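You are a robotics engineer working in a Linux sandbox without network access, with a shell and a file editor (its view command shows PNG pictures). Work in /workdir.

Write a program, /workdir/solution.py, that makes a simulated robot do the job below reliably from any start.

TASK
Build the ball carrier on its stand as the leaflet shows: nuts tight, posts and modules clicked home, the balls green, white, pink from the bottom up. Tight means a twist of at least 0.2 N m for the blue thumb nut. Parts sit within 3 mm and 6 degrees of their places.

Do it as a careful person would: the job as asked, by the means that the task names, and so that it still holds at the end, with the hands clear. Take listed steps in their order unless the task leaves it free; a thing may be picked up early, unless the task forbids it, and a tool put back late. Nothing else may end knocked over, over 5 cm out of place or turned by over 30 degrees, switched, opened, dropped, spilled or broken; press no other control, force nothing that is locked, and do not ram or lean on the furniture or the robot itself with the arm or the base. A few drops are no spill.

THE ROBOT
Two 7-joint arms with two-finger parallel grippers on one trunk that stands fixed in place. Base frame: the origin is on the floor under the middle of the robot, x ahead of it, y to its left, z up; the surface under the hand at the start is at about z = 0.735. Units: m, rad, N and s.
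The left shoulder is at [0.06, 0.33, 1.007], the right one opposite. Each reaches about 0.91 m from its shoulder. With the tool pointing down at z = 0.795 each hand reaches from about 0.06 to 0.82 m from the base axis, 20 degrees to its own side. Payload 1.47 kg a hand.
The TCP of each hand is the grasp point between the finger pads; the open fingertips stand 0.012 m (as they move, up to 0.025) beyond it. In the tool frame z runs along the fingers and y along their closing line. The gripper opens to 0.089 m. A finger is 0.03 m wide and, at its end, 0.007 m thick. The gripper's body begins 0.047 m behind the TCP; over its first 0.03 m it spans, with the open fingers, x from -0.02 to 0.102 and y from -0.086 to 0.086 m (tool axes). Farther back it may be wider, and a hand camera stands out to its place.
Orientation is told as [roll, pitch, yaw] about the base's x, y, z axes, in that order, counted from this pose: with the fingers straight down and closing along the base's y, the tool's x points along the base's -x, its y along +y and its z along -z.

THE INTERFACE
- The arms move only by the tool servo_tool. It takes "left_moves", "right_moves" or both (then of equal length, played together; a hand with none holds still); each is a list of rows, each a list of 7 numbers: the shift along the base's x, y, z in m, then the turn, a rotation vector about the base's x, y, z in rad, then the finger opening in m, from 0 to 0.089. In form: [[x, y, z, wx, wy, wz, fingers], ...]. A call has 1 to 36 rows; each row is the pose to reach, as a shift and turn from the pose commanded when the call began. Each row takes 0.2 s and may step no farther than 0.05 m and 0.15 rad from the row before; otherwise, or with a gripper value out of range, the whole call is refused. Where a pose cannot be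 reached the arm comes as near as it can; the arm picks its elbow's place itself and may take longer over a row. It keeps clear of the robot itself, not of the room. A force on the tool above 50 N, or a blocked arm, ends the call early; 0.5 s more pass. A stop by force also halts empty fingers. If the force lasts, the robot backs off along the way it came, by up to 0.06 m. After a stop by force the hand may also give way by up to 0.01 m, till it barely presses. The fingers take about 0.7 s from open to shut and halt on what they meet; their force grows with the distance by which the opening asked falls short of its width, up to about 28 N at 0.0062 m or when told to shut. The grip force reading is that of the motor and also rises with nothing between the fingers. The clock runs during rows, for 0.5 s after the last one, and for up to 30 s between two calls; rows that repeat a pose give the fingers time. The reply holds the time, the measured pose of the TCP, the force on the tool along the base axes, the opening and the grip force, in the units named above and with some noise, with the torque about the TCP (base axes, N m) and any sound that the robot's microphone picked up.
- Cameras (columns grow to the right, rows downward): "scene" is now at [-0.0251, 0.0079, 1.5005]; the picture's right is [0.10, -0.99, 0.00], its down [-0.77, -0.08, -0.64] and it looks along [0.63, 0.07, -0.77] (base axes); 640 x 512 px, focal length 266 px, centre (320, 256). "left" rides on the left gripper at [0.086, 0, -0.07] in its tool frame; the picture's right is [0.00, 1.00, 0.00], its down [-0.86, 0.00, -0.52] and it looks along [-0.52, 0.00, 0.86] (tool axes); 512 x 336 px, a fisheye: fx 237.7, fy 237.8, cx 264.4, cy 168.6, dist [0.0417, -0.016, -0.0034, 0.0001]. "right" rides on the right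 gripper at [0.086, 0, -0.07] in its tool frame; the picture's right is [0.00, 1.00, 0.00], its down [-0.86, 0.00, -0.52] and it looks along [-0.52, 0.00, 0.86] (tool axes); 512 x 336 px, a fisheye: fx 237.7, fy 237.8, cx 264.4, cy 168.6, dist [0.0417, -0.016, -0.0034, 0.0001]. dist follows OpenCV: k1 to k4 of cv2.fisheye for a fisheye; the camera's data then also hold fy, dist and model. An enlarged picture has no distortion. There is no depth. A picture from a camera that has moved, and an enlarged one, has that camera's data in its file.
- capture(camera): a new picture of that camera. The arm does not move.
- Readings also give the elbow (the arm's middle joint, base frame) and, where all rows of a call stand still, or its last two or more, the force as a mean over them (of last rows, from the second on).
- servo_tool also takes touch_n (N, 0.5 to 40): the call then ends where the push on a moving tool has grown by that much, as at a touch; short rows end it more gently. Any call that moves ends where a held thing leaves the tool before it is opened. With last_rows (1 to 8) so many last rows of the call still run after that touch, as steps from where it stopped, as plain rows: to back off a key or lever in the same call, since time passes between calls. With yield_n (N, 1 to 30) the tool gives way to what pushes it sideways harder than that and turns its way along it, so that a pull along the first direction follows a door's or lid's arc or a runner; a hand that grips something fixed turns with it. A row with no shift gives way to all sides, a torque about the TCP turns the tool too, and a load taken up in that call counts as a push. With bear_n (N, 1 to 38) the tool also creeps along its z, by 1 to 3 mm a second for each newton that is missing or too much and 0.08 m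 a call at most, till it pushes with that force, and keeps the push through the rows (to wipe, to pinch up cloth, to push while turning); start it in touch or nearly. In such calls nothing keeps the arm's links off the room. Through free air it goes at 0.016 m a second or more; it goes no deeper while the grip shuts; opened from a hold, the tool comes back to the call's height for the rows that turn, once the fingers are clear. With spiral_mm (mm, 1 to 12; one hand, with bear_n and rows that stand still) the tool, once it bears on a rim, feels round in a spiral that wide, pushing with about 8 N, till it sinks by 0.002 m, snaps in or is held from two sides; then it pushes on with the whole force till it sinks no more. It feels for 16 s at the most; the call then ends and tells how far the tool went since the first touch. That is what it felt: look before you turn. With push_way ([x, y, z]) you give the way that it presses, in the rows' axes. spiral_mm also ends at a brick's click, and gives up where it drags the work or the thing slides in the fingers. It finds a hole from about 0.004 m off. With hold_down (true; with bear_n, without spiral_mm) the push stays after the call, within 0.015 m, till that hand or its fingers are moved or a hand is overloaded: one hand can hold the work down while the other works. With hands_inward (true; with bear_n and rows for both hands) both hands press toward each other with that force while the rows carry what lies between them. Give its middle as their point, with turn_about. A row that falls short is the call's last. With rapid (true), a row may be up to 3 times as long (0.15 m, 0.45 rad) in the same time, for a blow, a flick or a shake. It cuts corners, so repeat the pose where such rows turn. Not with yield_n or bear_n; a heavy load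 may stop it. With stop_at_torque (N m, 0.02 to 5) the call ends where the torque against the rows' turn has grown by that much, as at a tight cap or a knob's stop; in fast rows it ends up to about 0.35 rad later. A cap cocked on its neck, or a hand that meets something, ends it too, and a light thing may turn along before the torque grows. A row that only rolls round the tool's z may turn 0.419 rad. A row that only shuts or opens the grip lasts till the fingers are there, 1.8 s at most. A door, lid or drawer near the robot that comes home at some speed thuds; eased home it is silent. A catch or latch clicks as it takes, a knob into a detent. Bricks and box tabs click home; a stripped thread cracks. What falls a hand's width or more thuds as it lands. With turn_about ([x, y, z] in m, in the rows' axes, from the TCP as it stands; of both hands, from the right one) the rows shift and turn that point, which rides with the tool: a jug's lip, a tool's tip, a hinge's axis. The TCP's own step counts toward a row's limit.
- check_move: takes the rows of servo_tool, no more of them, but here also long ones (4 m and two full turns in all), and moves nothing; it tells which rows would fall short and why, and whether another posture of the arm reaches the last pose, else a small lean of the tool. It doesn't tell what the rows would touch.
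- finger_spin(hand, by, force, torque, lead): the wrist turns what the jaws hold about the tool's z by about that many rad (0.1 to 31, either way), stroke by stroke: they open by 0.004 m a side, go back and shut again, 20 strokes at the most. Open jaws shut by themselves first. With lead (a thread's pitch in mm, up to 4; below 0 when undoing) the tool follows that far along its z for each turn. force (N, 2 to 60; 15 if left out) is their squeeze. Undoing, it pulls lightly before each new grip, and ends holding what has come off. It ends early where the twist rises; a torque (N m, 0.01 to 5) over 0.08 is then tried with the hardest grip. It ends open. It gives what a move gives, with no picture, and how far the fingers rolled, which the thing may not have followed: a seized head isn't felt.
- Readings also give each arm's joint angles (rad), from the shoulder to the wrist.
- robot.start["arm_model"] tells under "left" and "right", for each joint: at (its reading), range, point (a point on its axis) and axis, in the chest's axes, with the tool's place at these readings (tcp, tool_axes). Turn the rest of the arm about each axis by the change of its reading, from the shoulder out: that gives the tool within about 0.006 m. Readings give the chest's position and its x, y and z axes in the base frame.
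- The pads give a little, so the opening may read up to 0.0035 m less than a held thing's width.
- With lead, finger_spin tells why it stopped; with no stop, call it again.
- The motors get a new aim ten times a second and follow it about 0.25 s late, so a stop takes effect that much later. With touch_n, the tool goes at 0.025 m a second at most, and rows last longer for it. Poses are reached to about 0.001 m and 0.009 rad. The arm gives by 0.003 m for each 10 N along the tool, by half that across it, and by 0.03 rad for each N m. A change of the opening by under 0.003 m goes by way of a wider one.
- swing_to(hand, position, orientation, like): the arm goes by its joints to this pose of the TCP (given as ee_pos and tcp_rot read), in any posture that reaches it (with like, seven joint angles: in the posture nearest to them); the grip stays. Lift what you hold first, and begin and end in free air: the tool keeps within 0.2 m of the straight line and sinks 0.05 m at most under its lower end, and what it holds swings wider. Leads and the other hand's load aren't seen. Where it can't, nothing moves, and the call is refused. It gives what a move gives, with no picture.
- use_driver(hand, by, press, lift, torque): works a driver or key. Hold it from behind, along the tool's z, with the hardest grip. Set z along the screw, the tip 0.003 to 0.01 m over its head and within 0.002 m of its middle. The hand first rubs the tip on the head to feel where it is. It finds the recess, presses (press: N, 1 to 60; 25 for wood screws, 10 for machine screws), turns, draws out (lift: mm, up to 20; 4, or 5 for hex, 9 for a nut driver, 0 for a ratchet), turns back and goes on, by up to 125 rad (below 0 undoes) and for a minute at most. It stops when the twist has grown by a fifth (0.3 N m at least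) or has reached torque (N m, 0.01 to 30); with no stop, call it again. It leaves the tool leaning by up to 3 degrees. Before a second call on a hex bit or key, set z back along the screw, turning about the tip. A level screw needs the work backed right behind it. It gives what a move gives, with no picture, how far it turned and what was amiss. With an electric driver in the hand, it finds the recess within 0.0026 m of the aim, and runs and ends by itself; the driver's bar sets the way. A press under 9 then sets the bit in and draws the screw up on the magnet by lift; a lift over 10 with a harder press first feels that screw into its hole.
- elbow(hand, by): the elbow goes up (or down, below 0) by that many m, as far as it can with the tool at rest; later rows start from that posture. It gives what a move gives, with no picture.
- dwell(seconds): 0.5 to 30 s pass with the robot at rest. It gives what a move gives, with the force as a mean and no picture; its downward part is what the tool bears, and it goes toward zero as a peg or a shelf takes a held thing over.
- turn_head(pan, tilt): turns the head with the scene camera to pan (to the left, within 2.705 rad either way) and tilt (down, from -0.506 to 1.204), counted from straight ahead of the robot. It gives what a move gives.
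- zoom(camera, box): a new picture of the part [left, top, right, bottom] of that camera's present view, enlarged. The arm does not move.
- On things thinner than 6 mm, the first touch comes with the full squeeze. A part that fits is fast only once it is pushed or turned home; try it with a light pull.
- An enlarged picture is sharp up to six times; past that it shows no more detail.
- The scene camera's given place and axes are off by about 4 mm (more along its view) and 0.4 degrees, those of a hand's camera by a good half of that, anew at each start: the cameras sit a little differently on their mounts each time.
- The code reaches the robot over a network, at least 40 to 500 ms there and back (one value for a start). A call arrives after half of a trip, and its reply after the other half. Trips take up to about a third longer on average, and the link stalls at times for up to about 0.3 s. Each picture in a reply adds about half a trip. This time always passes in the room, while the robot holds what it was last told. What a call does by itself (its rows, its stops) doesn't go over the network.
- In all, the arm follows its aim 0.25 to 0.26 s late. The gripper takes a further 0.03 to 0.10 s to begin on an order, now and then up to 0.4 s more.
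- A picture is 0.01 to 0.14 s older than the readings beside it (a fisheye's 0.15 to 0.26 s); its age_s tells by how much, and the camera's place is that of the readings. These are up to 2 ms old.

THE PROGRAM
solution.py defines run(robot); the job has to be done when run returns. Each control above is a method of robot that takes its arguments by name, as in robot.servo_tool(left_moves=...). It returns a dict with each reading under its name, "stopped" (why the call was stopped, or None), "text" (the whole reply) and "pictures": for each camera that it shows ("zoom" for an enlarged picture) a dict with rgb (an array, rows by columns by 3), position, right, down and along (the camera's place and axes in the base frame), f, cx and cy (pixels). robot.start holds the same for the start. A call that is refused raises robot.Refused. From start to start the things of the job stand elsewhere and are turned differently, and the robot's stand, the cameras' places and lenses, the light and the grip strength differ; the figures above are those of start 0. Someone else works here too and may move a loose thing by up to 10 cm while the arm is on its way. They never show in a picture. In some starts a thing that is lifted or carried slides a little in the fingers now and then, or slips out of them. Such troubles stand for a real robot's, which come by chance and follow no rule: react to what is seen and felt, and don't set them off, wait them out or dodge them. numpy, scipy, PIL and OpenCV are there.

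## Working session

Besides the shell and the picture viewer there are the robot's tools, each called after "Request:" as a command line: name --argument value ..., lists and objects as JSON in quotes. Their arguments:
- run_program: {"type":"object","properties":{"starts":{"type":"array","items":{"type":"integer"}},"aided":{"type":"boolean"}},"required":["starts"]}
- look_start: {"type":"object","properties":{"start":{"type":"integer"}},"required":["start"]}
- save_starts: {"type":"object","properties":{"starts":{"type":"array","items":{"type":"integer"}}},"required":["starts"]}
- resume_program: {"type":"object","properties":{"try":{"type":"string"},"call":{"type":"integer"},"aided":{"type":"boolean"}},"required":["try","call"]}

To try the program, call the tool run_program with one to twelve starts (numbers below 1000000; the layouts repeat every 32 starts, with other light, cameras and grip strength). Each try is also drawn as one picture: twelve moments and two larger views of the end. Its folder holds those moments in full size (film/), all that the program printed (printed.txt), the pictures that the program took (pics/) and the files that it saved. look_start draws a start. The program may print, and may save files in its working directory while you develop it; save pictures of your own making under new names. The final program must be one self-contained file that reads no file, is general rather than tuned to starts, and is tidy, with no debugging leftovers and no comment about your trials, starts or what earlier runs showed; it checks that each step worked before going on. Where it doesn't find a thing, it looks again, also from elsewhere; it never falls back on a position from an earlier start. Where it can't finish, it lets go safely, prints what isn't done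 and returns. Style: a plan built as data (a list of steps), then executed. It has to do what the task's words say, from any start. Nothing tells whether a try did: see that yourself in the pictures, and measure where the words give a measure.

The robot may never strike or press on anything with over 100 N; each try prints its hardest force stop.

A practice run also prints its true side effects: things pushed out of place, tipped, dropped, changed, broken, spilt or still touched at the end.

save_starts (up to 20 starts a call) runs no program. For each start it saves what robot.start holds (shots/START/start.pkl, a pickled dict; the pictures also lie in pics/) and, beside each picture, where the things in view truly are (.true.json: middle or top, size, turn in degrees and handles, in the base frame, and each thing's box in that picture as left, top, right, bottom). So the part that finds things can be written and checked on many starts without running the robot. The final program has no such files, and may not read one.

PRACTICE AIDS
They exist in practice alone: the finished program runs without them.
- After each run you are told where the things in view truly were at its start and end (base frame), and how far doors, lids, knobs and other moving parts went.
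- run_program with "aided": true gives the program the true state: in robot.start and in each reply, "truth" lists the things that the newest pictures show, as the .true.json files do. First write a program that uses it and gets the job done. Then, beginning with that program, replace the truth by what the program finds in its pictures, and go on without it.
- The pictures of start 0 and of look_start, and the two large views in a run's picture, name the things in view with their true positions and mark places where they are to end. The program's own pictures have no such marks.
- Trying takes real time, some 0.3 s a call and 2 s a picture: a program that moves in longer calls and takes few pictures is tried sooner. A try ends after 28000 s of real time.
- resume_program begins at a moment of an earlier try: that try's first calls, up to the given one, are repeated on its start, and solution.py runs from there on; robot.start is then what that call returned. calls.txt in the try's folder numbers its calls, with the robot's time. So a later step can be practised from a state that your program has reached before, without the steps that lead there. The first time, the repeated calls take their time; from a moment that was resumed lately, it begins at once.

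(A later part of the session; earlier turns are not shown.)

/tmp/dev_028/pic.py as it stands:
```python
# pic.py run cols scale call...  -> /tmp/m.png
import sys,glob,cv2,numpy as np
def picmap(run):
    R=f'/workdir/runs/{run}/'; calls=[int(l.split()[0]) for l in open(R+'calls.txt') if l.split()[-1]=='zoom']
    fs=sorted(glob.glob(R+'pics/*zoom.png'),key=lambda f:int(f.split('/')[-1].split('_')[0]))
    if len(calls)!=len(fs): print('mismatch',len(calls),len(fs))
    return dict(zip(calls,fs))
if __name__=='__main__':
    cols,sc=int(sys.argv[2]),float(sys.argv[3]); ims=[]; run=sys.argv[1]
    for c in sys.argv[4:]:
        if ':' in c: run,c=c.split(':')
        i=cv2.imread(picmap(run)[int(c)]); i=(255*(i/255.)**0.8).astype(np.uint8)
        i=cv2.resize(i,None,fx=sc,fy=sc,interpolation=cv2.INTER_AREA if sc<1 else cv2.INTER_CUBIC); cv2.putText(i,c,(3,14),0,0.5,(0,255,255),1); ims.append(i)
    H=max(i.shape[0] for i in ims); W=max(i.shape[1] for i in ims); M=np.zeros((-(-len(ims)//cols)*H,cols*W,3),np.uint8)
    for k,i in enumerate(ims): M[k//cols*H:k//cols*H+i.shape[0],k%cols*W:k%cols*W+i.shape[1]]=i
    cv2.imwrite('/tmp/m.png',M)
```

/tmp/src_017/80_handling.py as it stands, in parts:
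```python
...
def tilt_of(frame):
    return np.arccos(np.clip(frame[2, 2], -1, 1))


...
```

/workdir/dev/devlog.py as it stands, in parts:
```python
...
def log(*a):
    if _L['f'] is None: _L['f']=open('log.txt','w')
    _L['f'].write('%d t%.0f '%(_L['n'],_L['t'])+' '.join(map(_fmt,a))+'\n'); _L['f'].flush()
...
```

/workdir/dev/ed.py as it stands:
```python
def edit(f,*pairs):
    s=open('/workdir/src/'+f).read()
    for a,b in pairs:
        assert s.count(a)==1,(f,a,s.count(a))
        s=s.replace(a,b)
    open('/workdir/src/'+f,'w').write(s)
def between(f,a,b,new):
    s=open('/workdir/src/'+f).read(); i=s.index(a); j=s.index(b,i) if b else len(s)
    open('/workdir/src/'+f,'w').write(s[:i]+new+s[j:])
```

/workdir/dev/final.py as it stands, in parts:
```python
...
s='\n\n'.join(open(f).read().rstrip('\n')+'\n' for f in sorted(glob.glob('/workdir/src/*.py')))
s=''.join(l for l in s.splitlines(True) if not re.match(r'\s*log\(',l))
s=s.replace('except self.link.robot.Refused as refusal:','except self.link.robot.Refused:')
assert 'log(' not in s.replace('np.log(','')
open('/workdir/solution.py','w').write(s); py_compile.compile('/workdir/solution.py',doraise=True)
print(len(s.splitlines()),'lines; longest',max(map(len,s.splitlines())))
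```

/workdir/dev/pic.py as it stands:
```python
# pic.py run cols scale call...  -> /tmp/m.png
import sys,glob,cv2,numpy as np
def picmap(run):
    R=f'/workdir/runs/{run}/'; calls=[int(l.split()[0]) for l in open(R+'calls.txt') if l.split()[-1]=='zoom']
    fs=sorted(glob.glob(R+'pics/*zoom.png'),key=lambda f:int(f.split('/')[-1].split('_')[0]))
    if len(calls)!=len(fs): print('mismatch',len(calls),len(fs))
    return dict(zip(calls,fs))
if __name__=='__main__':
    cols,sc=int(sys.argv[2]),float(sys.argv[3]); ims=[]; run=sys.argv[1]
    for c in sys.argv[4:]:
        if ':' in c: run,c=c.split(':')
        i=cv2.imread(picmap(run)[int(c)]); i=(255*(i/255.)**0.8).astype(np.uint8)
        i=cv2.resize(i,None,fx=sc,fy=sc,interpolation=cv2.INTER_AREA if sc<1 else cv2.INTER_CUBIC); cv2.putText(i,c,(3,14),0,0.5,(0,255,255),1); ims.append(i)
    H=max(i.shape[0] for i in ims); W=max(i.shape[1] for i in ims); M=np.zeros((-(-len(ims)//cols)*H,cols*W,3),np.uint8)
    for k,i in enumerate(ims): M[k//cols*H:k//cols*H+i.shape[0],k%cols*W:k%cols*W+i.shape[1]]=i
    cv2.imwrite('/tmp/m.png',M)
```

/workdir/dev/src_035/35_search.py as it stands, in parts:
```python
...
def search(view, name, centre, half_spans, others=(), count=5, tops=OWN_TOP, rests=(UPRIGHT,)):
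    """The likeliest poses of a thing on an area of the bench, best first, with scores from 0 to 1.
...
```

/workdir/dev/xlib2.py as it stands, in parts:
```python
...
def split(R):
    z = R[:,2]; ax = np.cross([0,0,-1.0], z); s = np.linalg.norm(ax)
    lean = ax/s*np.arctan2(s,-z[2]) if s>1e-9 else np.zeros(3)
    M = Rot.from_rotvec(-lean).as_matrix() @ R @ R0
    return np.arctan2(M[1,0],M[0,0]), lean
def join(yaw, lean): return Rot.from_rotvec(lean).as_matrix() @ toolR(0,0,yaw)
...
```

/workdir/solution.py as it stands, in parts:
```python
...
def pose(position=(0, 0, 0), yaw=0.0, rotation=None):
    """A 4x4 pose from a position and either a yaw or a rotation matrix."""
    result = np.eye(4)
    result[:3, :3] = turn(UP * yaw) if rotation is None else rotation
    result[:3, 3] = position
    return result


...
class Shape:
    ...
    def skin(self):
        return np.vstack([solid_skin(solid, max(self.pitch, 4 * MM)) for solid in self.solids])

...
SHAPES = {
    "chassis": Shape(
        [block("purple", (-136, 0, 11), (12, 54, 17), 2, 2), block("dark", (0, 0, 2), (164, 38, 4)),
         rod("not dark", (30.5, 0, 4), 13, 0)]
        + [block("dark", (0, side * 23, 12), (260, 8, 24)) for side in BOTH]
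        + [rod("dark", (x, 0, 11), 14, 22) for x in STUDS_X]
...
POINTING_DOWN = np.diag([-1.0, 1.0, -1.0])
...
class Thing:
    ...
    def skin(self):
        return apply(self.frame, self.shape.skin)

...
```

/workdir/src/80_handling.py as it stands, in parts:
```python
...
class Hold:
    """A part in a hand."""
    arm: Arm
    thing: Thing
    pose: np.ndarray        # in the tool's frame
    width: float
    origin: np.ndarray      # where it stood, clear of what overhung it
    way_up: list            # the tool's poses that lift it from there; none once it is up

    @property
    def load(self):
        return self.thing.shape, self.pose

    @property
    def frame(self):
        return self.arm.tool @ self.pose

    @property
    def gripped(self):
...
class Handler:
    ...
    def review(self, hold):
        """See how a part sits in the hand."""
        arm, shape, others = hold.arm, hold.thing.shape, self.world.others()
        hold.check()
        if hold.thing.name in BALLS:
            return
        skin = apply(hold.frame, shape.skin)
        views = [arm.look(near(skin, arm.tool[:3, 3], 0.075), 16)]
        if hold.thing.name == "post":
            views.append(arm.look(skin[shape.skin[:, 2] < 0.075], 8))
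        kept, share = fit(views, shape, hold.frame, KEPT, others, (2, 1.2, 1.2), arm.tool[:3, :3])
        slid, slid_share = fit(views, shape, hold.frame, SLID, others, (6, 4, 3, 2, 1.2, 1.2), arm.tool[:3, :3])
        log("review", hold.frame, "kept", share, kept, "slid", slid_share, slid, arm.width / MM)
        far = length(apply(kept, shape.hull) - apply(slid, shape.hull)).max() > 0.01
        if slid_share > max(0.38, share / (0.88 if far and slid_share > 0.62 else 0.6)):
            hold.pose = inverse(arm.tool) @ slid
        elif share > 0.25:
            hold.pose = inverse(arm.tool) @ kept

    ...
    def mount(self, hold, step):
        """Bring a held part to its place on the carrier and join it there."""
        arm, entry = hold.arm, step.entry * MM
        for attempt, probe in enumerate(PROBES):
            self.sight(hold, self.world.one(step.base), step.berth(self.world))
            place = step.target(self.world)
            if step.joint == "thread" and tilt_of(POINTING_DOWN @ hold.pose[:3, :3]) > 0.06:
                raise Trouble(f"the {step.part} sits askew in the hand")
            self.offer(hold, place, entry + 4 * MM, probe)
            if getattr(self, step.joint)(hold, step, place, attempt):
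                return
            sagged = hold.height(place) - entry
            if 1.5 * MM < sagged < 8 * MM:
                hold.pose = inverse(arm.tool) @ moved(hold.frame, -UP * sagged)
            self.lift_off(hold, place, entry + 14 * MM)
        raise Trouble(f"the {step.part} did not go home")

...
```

```bash
cd /workdir; cut -c1-260 /tmp/t8b.txt; grep -h "go home" runs/03[345]_*/printed.txt | sort | uniq -c; for s in 62 52 36; do echo == $s; n=$(grep -n "did not go home" runs/037_start$s/log.txt | head -1 | cut -d: -f1); m=$(head -$n runs/037_start$s/log.txt | grep -n " MOVE " | tail -1 | cut -d: -f1); sed -n "$m,${n}p" runs/037_start$s/log.txt | grep -E "MOVE|closed|review|lowered" | sed 's/np.float64//g' | cut -c1-165 | head -11; done
```

```text
0 <deck l0/0.0 to 422,579> <nut l0/0.0 to 422,59> <purple frame l0/0.0 to 502,59> <white ball r0/0.0 to 522,-140> post:l-20/4.5 post:r10/2.5 post:r10/1.7 green :r10/2.2 pink b:r0/1.8 36s
1 <wheelset l0/0.0 to 422,-80> wheels:l19/5.9 headla:l-10/3.6 post:l10/2.1 post:l-20/4.2 post:r-20/4.2 <green ball r0/0.0 to 502,-40> pink b:l19/2.3 29s
2 <wheelset l0/0.0 to 612,541> <nut r0/9.3 to 372,61> <receiver r0/0.0 to 352,281> headla:r20/4.0 [whit 14s] 51s
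8 <wheelset l0/0.0 to 384,219> <deck l0/0.1 to 324,639> <nut l0/0.0 to 424,-20> <purple frame l0/0.0 to 384,59> 46s
14 <nut r0/0.0 to 323,49> <purple frame l0/0.0 to 443,489> motor:l0/1.6 25s
5 <deck l0/0.3 to 383,-180> <nut l0/0.0 to 303,-100> <pink ball l0/0.2 to 343,399> 26s
== 62
343 t1465 MOVE headlamp left 0 0.00 [535.2 -40.5 -0.0 y0.0] to None (0, 180, 0, 0, (0.0), (12.0))
349 t1478 closed 30.00 29.70 (20.30) (-0.21 -1.02 0.02) elbow (0.79 5.69 -1.94)
351 t1485 review [673.2 124.1 75.8 y-89.5 t0.1,0.0] kept 0.56 [674.0 125.5 75.7 y-89.8 t0.2,0.1] slid 0.99 [672.9 125.9 73.7 y-90.0 t-7.9,-0.2] 30.00
355 t1490 lowered 3.81 [671.5 127.0 59.8 y-90.5 t0.1,0.1] (-0.20 0.60 0.00) (-0.02 -0.01 0.02)
356 t1493 lowered -0.31 [671.5 128.5 55.7 y-90.5 t-0.0,0.1] (-0.40 0.10 1.30) (0.02 0.01 0.01)
357 t1496 lowered -11.11 [672.9 133.8 44.8 y-90.1 t0.6,-0.1] (-1.10 8.00 9.00) (0.23 0.10 -0.07)
360 t1499 review [670.8 127.1 75.3 y-90.5 t-0.0,0.1] kept 0.95 [670.3 127.2 75.2 y-90.5 t-0.0,0.0] slid 0.96 [670.4 127.8 74.7 y-90.6 t0.3,-0.4] 30.00
364 t1505 lowered -0.18 [670.8 128.7 55.8 y-89.6 t-0.0,0.0] (-0.80 -0.80 0.50) (0.00 0.01 0.00)
365 t1506 lowered -0.18 [671.1 128.5 55.8 y-89.6 t-0.0,0.0] (-0.70 1.50 1.70) (0.01 0.00 -0.02)
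366 t1510 lowered -10.59 [672.6 133.9 45.4 y-89.5 t0.5,-0.1] (-1.00 6.10 7.00) (0.13 0.09 -0.05)
369 t1513 review [670.4 127.7 75.4 y-89.6 t-0.0,0.0] kept 0.97 [670.0 127.4 75.3 y-89.5] slid 0.97 [670.3 128.0 74.9 y-89.9 t0.4,-0.6] 30.00
== 52
99 t198 MOVE deck right 0 0.80 [518.3 -121.9 -0.0 y-86.7] to None (2, 0, 0, 0, (0.0), (5.0))
105 t209 closed 55.10 54.00 (27.90) (0.56 0.56 0.30) elbow (4.49 -12.64 -1.77)
107 t214 review [547.5 10.6 96.9 y-89.9 t-0.1,0.2] kept 0.04 [547.1 11.8 96.9 y-91.1 t-0.2,0.1] slid 0.10 [548.3 2.1 85.0 y-92.1 t-11.4,1.6] 54.20
111 t220 lowered 28.78 [620.4 11.7 74.8 y-90.4 t0.3,-0.2] (-0.80 -0.10 0.10) (-0.01 -0.02 0.02)
115 t231 review [546.2 10.6 97.3 y-90.6 t0.1,0.2] kept 0.05 [544.7 11.6 97.2 y-90.8 t0.3,0.2] slid 0.07 [549.2 6.6 93.2 y-93.5 t2.1,0.5] 53.40
119 t238 lowered 22.07 [621.5 11.3 68.1 y-90.6 t0.1,0.1] (0.20 0.30 0.10) (-0.16 -0.01 0.01)
123 t247 review [546.0 10.7 98.2 y-90.6 t0.0,0.2] kept 0.05 [544.7 12.2 98.2 y-90.8 t0.1,0.2] slid 0.09 [549.1 7.7 93.0 y-93.2 t0.7,-1.5] 53.40
127 t254 lowered 22.01 [622.1 11.2 68.0 y-90.6 t0.0,0.1] (-0.10 0.30 0.20) (-0.08 0.00 0.00)
131 t262 review [547.8 11.4 97.9 y-90.3 t0.0,0.2] kept 0.03 [547.1 11.6 97.9 y-91.1 t0.1,0.2] slid 0.07 [548.9 11.3 90.4 y-92.6 t-4.9,3.6] 53.40
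135 t269 lowered 21.53 [621.7 9.7 67.5 y-89.9 t-0.3,-0.2] (0.50 0.20 0.60) (-0.15 -0.01 0.00)
139 t280 review [545.7 9.9 96.7 y-90.2 t-0.1,0.0] kept 0.02 [546.2 9.3 96.7 y-89.8 t-0.1,0.0] slid 0.07 [547.2 5.5 88.7 y-92.5 t-1.8,0.2] 53.40
== 36
264 t806 MOVE motor right 0 0.23 [402.7 -142.3 -0.0 y0.0] to None (0, 270, 0, 0, (0.0), (10.0))
270 t818 closed 24.70 24.00 (28.10) (0.16 -0.42 0.40) elbow (1.07 -0.11 -0.95)
272 t824 review [624.7 50.7 75.7 y-89.3 t0.1,-0.3] kept 0.64 [624.7 50.0 75.6 y-89.3 t0.2,-0.6] slid 0.81 [625.0 50.3 74.9 y-89.2 t1.0,-1.6] 24.00
276 t829 lowered 7.06 [621.2 50.4 63.0 y-90.8] (0.40 -0.10 0.70) (-0.03 0.00 -0.02)
279 t831 review [621.0 50.2 75.2 y-90.8 t0.0,-0.1] kept 0.72 [621.3 50.1 75.1 y-90.7 t0.0,-0.5] slid 0.82 [621.4 50.2 74.6 y-90.6 t0.2,-1.1] 24.00
283 t836 lowered 6.54 [621.5 50.2 62.5 y-90.6] (0.20 -0.60 0.30) (-0.03 -0.03 -0.02)
285 t843 lowered 1.20 [622.7 51.8 57.1 y-90.5 t0.6,-0.4] (-0.50 0.60 1.60) (0.06 -0.01 -0.01)
286 t846 lowered 0.58 [624.0 51.9 56.4 y-90.4 t0.8,-0.8] (-0.50 0.40 5.20) (0.02 -0.03 0.01)
289 t848 review [621.3 50.5 72.7 y-90.8] kept 0.65 [621.2 50.4 72.7 y-90.4 t0.0,0.4] slid 0.71 [620.6 50.4 72.8 y-90.4 t0.1,1.5] 24.90
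293 t853 lowered 6.03 [623.3 50.4 62.0 y-90.4] (0.30 0.00 1.10) (-0.02 -0.01 0.02)
296 t855 review [622.1 50.0 75.9 y-90.4] kept 0.81 [621.9 50.1 75.9 y-90.6 t0.0,0.3] slid 0.82 [621.5 50.0 75.8 y-90.6 t-0.3,0.9] 24.40
```

```bash
cd /workdir; ls runs/03[345]_*/printed.txt | wc -l; cat runs/0[23]*/log.txt | grep -c "did not go home"; ls runs/0[23]*/log.txt | wc -l; echo; awk '$1>=335 && $1<=358' runs/037_start62/log.txt | grep -vE "above|sight|   > servo_tool *$" | sed 's/np.float64//g' | cut -c1-150 | head -22; echo; grep -E "headlamp" runs/037_start62/log.txt | grep -E "MOVE|inspect|found|TROUBLE"| sed 's/np.float64//g' | cut -c1-140; echo; awk '$1>=283 && $1<=420' runs/037_start36/log.txt | grep -E "lowered|pressed|click|TROUBLE|MOVE|inspect" | sed 's/np.float64//g' | cut -c1-110 | head -30
```

```text
25
7
75

337 t1456    > servo_tool stopped in row 14 (right hand): TOUCH
337 t1456 lowered 0.01 [535.0 -40.5 0.0 y-0.1] (0.00 0.50 0.00) (-0.04 0.00 0.03)
343 t1465 MOVE headlamp left 0 0.00 [535.2 -40.5 -0.0 y0.0] to None (0, 180, 0, 0, (0.0), (12.0))
346 t1473 inspect headlamp 0.90 [535.4 -38.8 -0.0 y0.4] [535.2 -40.5 -0.0 y0.0]
349 t1478 closed 30.00 29.70 (20.30) (-0.21 -1.02 0.02) elbow (0.79 5.69 -1.94)
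351 t1485 review [673.2 124.1 75.8 y-89.5 t0.1,0.0] kept 0.56 [674.0 125.5 75.7 y-89.8 t0.2,0.1] slid 0.99 [672.9 125.9 73.7 y-90.0 t-7.9,-0.2] 30.00
355 t1490    > servo_tool stopped in row 9 (left hand): TOUCH
355 t1490 lowered 3.81 [671.5 127.0 59.8 y-90.5 t0.1,0.1] (-0.20 0.60 0.00) (-0.02 -0.01 0.02)
356 t1493    > servo_tool stopped in row 9 (left hand): TOUCH
356 t1493 lowered -0.31 [671.5 128.5 55.7 y-90.5 t-0.0,0.1] (-0.40 0.10 1.30) (0.02 0.01 0.01)
357 t1496 lowered -11.11 [672.9 133.8 44.8 y-90.1 t0.6,-0.1] (-1.10 8.00 9.00) (0.23 0.10 -0.07)

326 t1427 MOVE headlamp right 10 1.23 [764.3 -109.2 -0.0 y97.0] to [535.2 -40.5 -0.0 y0.0] (1, 90, 0, 10, (0.0), (10.0))
329 t1437 inspect headlamp 0.89 [765.2 -110.0 -0.0 y101.2] [764.3 -109.2 -0.0 y97.0]
343 t1465 MOVE headlamp left 0 0.00 [535.2 -40.5 -0.0 y0.0] to None (0, 180, 0, 0, (0.0), (12.0))
346 t1473 inspect headlamp 0.90 [535.4 -38.8 -0.0 y0.4] [535.2 -40.5 -0.0 y0.0]
453 t1646 TROUBLE the headlamp did not go home 
467 t1670 MOVE headlamp left 0 0.35 [535.4 -38.8 -0.0 y0.4] to None (0, 0, 0, 0, (0.0), (12.0))
470 t1678 inspect headlamp 0.90 [536.4 -39.4 -0.0 y-1.1] [535.4 -38.8 -0.0 y0.4]

283 t836 lowered 6.54 [621.5 50.2 62.5 y-90.6] (0.20 -0.60 0.30) (-0.03 -0.03 -0.02)
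284 t841 pressed [622.1 51.7 57.3 y-90.7 t0.4,-0.1] (0.80 -0.50 0.20)
285 t843 lowered 1.20 [622.7 51.8 57.1 y-90.5 t0.6,-0.4] (-0.50 0.60 1.60) (0.06 -0.01 -0.01)
286 t846 lowered 0.58 [624.0 51.9 56.4 y-90.4 t0.8,-0.8] (-0.50 0.40 5.20) (0.02 -0.03 0.01)
293 t853 lowered 6.03 [623.3 50.4 62.0 y-90.4] (0.30 0.00 1.10) (-0.02 -0.01 0.02)
300 t860 lowered 6.34 [620.7 50.7 62.3 y-90.1 t0.1,-0.2] (0.00 -0.10 1.20) (0.00 -0.01 0.00)
301 t872 pressed [621.0 58.8 60.9 y-90.0] (-1.00 0.00 0.50)
308 t879 lowered 6.34 [622.9 50.2 62.4 y-89.6 t-0.1,0.2] (0.00 0.30 -0.70) (0.04 0.00 0.02)
315 t886 lowered 6.45 [623.7 49.4 62.4 y-89.6 t-0.1,-0.1] (-0.20 0.50 -0.20) (0.01 0.02 0.00)
316 t895 pressed [623.7 52.4 57.1 y-89.1 t0.4,0.3] (-0.60 -0.20 0.20)
317 t897 lowered 0.96 [624.4 52.6 56.9 y-89.1 t0.6,-0.2] (1.30 -1.00 1.00) (0.01 -0.04 0.02)
318 t900 lowered 0.83 [624.6 52.8 56.8 y-89.1 t0.8,-0.0] (-0.80 0.20 2.40) (0.04 0.01 0.00)
325 t907 lowered 5.83 [622.9 51.2 61.8 y-89.5 t-0.0,0.1] (0.00 0.30 0.00) (0.03 -0.01 0.01)
332 t915 lowered 6.08 [623.1 50.4 62.0 y-90.0 t-0.1,-0.3] (0.30 1.20 0.00) (-0.01 0.03 0.02)
333 t924 pressed [621.3 53.6 57.2 y-90.5 t-0.1,0.0] (0.10 -1.40 0.20)
334 t926 lowered 0.95 [622.1 53.7 56.9 y-90.4 t-0.1,-0.1] (0.00 -1.20 0.90) (-0.02 -0.03 0.00)
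335 t928 lowered 0.96 [621.8 53.7 56.9 y-90.3 t0.1,-0.1] (1.00 0.50 1.80) (-0.02 0.00 -0.02)
342 t936 lowered 5.57 [624.3 51.3 61.6 y-90.6 t0.1,0.2] (0.30 -0.60 -0.10) (-0.04 -0.01 0.00)
349 t943 lowered 5.68 [619.6 51.3 61.6 y-90.7 t0.2,-0.1] (-1.10 -0.30 0.60) (0.02 -0.02 0.00)
350 t953 pressed [622.4 53.8 57.1 y-89.9 t-0.1,0.3] (1.10 -0.60 0.80)
351 t955 lowered 0.98 [622.5 53.7 57.1 y-89.9 t-0.1,0.4] (-0.30 -1.30 1.40) (0.01 0.01 0.02)
352 t958 lowered 0.86 [623.3 53.7 56.8 y-89.9 t0.1,-0.0] (-0.40 -1.40 0.60) (0.02 0.01 0.03)
359 t965 lowered 5.94 [623.9 49.8 62.0 y-90.0 t0.0,0.3] (-0.10 -0.10 -0.40) (-0.02 0.03 0.00)
366 t972 lowered 5.63 [621.9 52.1 61.7 y-89.9 t0.1,0.2] (0.10 -0.70 0.60) (0.00 0.00 0.02)
367 t980 pressed [622.7 52.7 57.0 y-89.1 t0.9,0.2] (0.20 1.20 0.10)
368 t982 lowered 0.69 [623.9 52.8 56.7 y-89.1 t1.1,-0.1] (0.10 0.20 1.00) (0.03 -0.02 0.00)
369 t985 lowered 0.61 [624.3 53.0 56.6 y-89.0 t1.2,-0.2] (-0.50 -0.90 2.10) (0.04 0.01 0.05)
370 t986 TROUBLE the motor did not go home 
376 t1000 lowered 0.63 [403.2 -142.3 0.6 y-0.2 t0.2,-0.2] (0.60 -0.20 0.20) (-0.02 0.01 0.02)
384 t1009 MOVE motor left 0 0.45 [402.7 -142.2 -0.0 y-0.0] to None (0, 270, 0, 0, (0.0), (10.0))
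```

```bash
cd /workdir; python dev/pic.py 037_start52 3 0.8 102 107 115; awk '$1>=99 && $1<=108' runs/037_start52/log.txt | sed 's/np.float64//g' | cut -c1-150; python - <<'E'
import glob,re,collections
low=collections.Counter(); tot=collections.Counter()
for f in glob.glob('/workdir/runs/0[23]*/log.txt'):
    if f<'/workdir/runs/026': continue
    name=None; best=[]
    for l in open(f):
        m=re.search(r' MOVE ([a-z ]+?) (left|right)',l)
        if m or 'TROUBLE' in l or 'seated' in l:
            if best and min(best)<0.22: print(f.split('/')[3],name,l.split()[0],best[:5],len(best),' '.join(l.split()[2:9])[:50])
            best=[]
        if m: name=m.group(1)
        m=re.search(r'kept (\S+) .* slid (\S+) ',l)
        if m: best.append(max(map(float,m.groups())))
E
```

```text
99 t198 MOVE deck right 0 0.80 [518.3 -121.9 -0.0 y-86.7] to None (2, 0, 0, 0, (0.0), (5.0))
102 t204 inspect deck 1.00 [518.5 -123.7 0.0 y-86.4] [518.3 -121.9 -0.0 y-86.7]
105 t209 closed 55.10 54.00 (27.90) (0.56 0.56 0.30) elbow (4.49 -12.64 -1.77)
107 t214 review [547.5 10.6 96.9 y-89.9 t-0.1,0.2] kept 0.04 [547.1 11.8 96.9 y-91.1 t-0.2,0.1] slid 0.10 [548.3 2.1 85.0 y-92.1 t-11.4,1.6] 54.20
108 t214 sight chassis 0.67 [621.2 10.1 22.0 y-90.5] [622.9 11.1 22.0 y-90.1]
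037_start52 deck 201 [0.1, 0.07, 0.09, 0.07, 0.07] 12 TROUBLE the deck did not go home
037_start52 deck 215 [0.04] 1 MOVE deck left 0 0.42 [513.8 -61.5
037_start52 motor 388 [0.0] 1 MOVE motor right 0 0.03 [383.4 -12.4
031_start108 nut 94 [0.0] 1 MOVE nut left 0 0.48 [584.9 136.0
029_start82 post 649 [0.08] 1 MOVE post right 10 0.75 [583.6 -121.0
```

View /tmp/m.png

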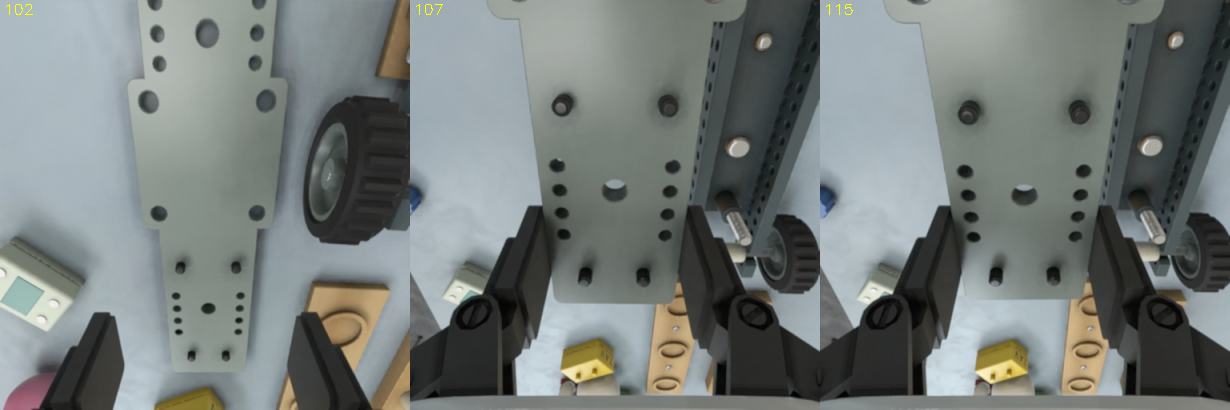

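```bash
cd /workdir; python - <<'E'
exec(open('dev/ed.py').read())
edit('80_handling.py',('''none once it is up

''','''none once it is up
    seen: bool = True       # the hand's camera shows it at that pose

'''),('''        if slid_share > max(0.38,''','''        hold.seen = max(share, slid_share) > 0.15
        if slid_share > max(0.38,'''),
('''            if step.joint == "thread" and tilt_of(POINTING_DOWN @ hold.pose[:3, :3]) > 0.06:
''','''            if attempt > 1 and not hold.seen or step.joint == "thread" and tilt_of(POINTING_DOWN @ hold.pose[:3, :3]) > 0.06:
'''))
E
python dev/final.py; python dev/lint.py | grep -v "unused local"; grep -n "seen" solution.py | grep -i hold; cp solution.py dev/final_039.txt; rm -rf dev/src_039; cp -r src dev/src_039; python -c "
import solution as s; h=s.Hold(None,None,None,0,None,[]); print(h.seen, s.SHAPES['boom'].skin.shape)"
```

```text
2747 lines; longest 132
used once: []
odd attrs: {'Refused', 'start'}
2083:        hold.seen = max(share, slid_share) > 0.15
2191:            if attempt > 1 and not hold.seen or step.joint == "thread" and tilt_of(POINTING_DOWN @ hold.pose[:3, :3]) > 0.06:
True (3048, 3)
```

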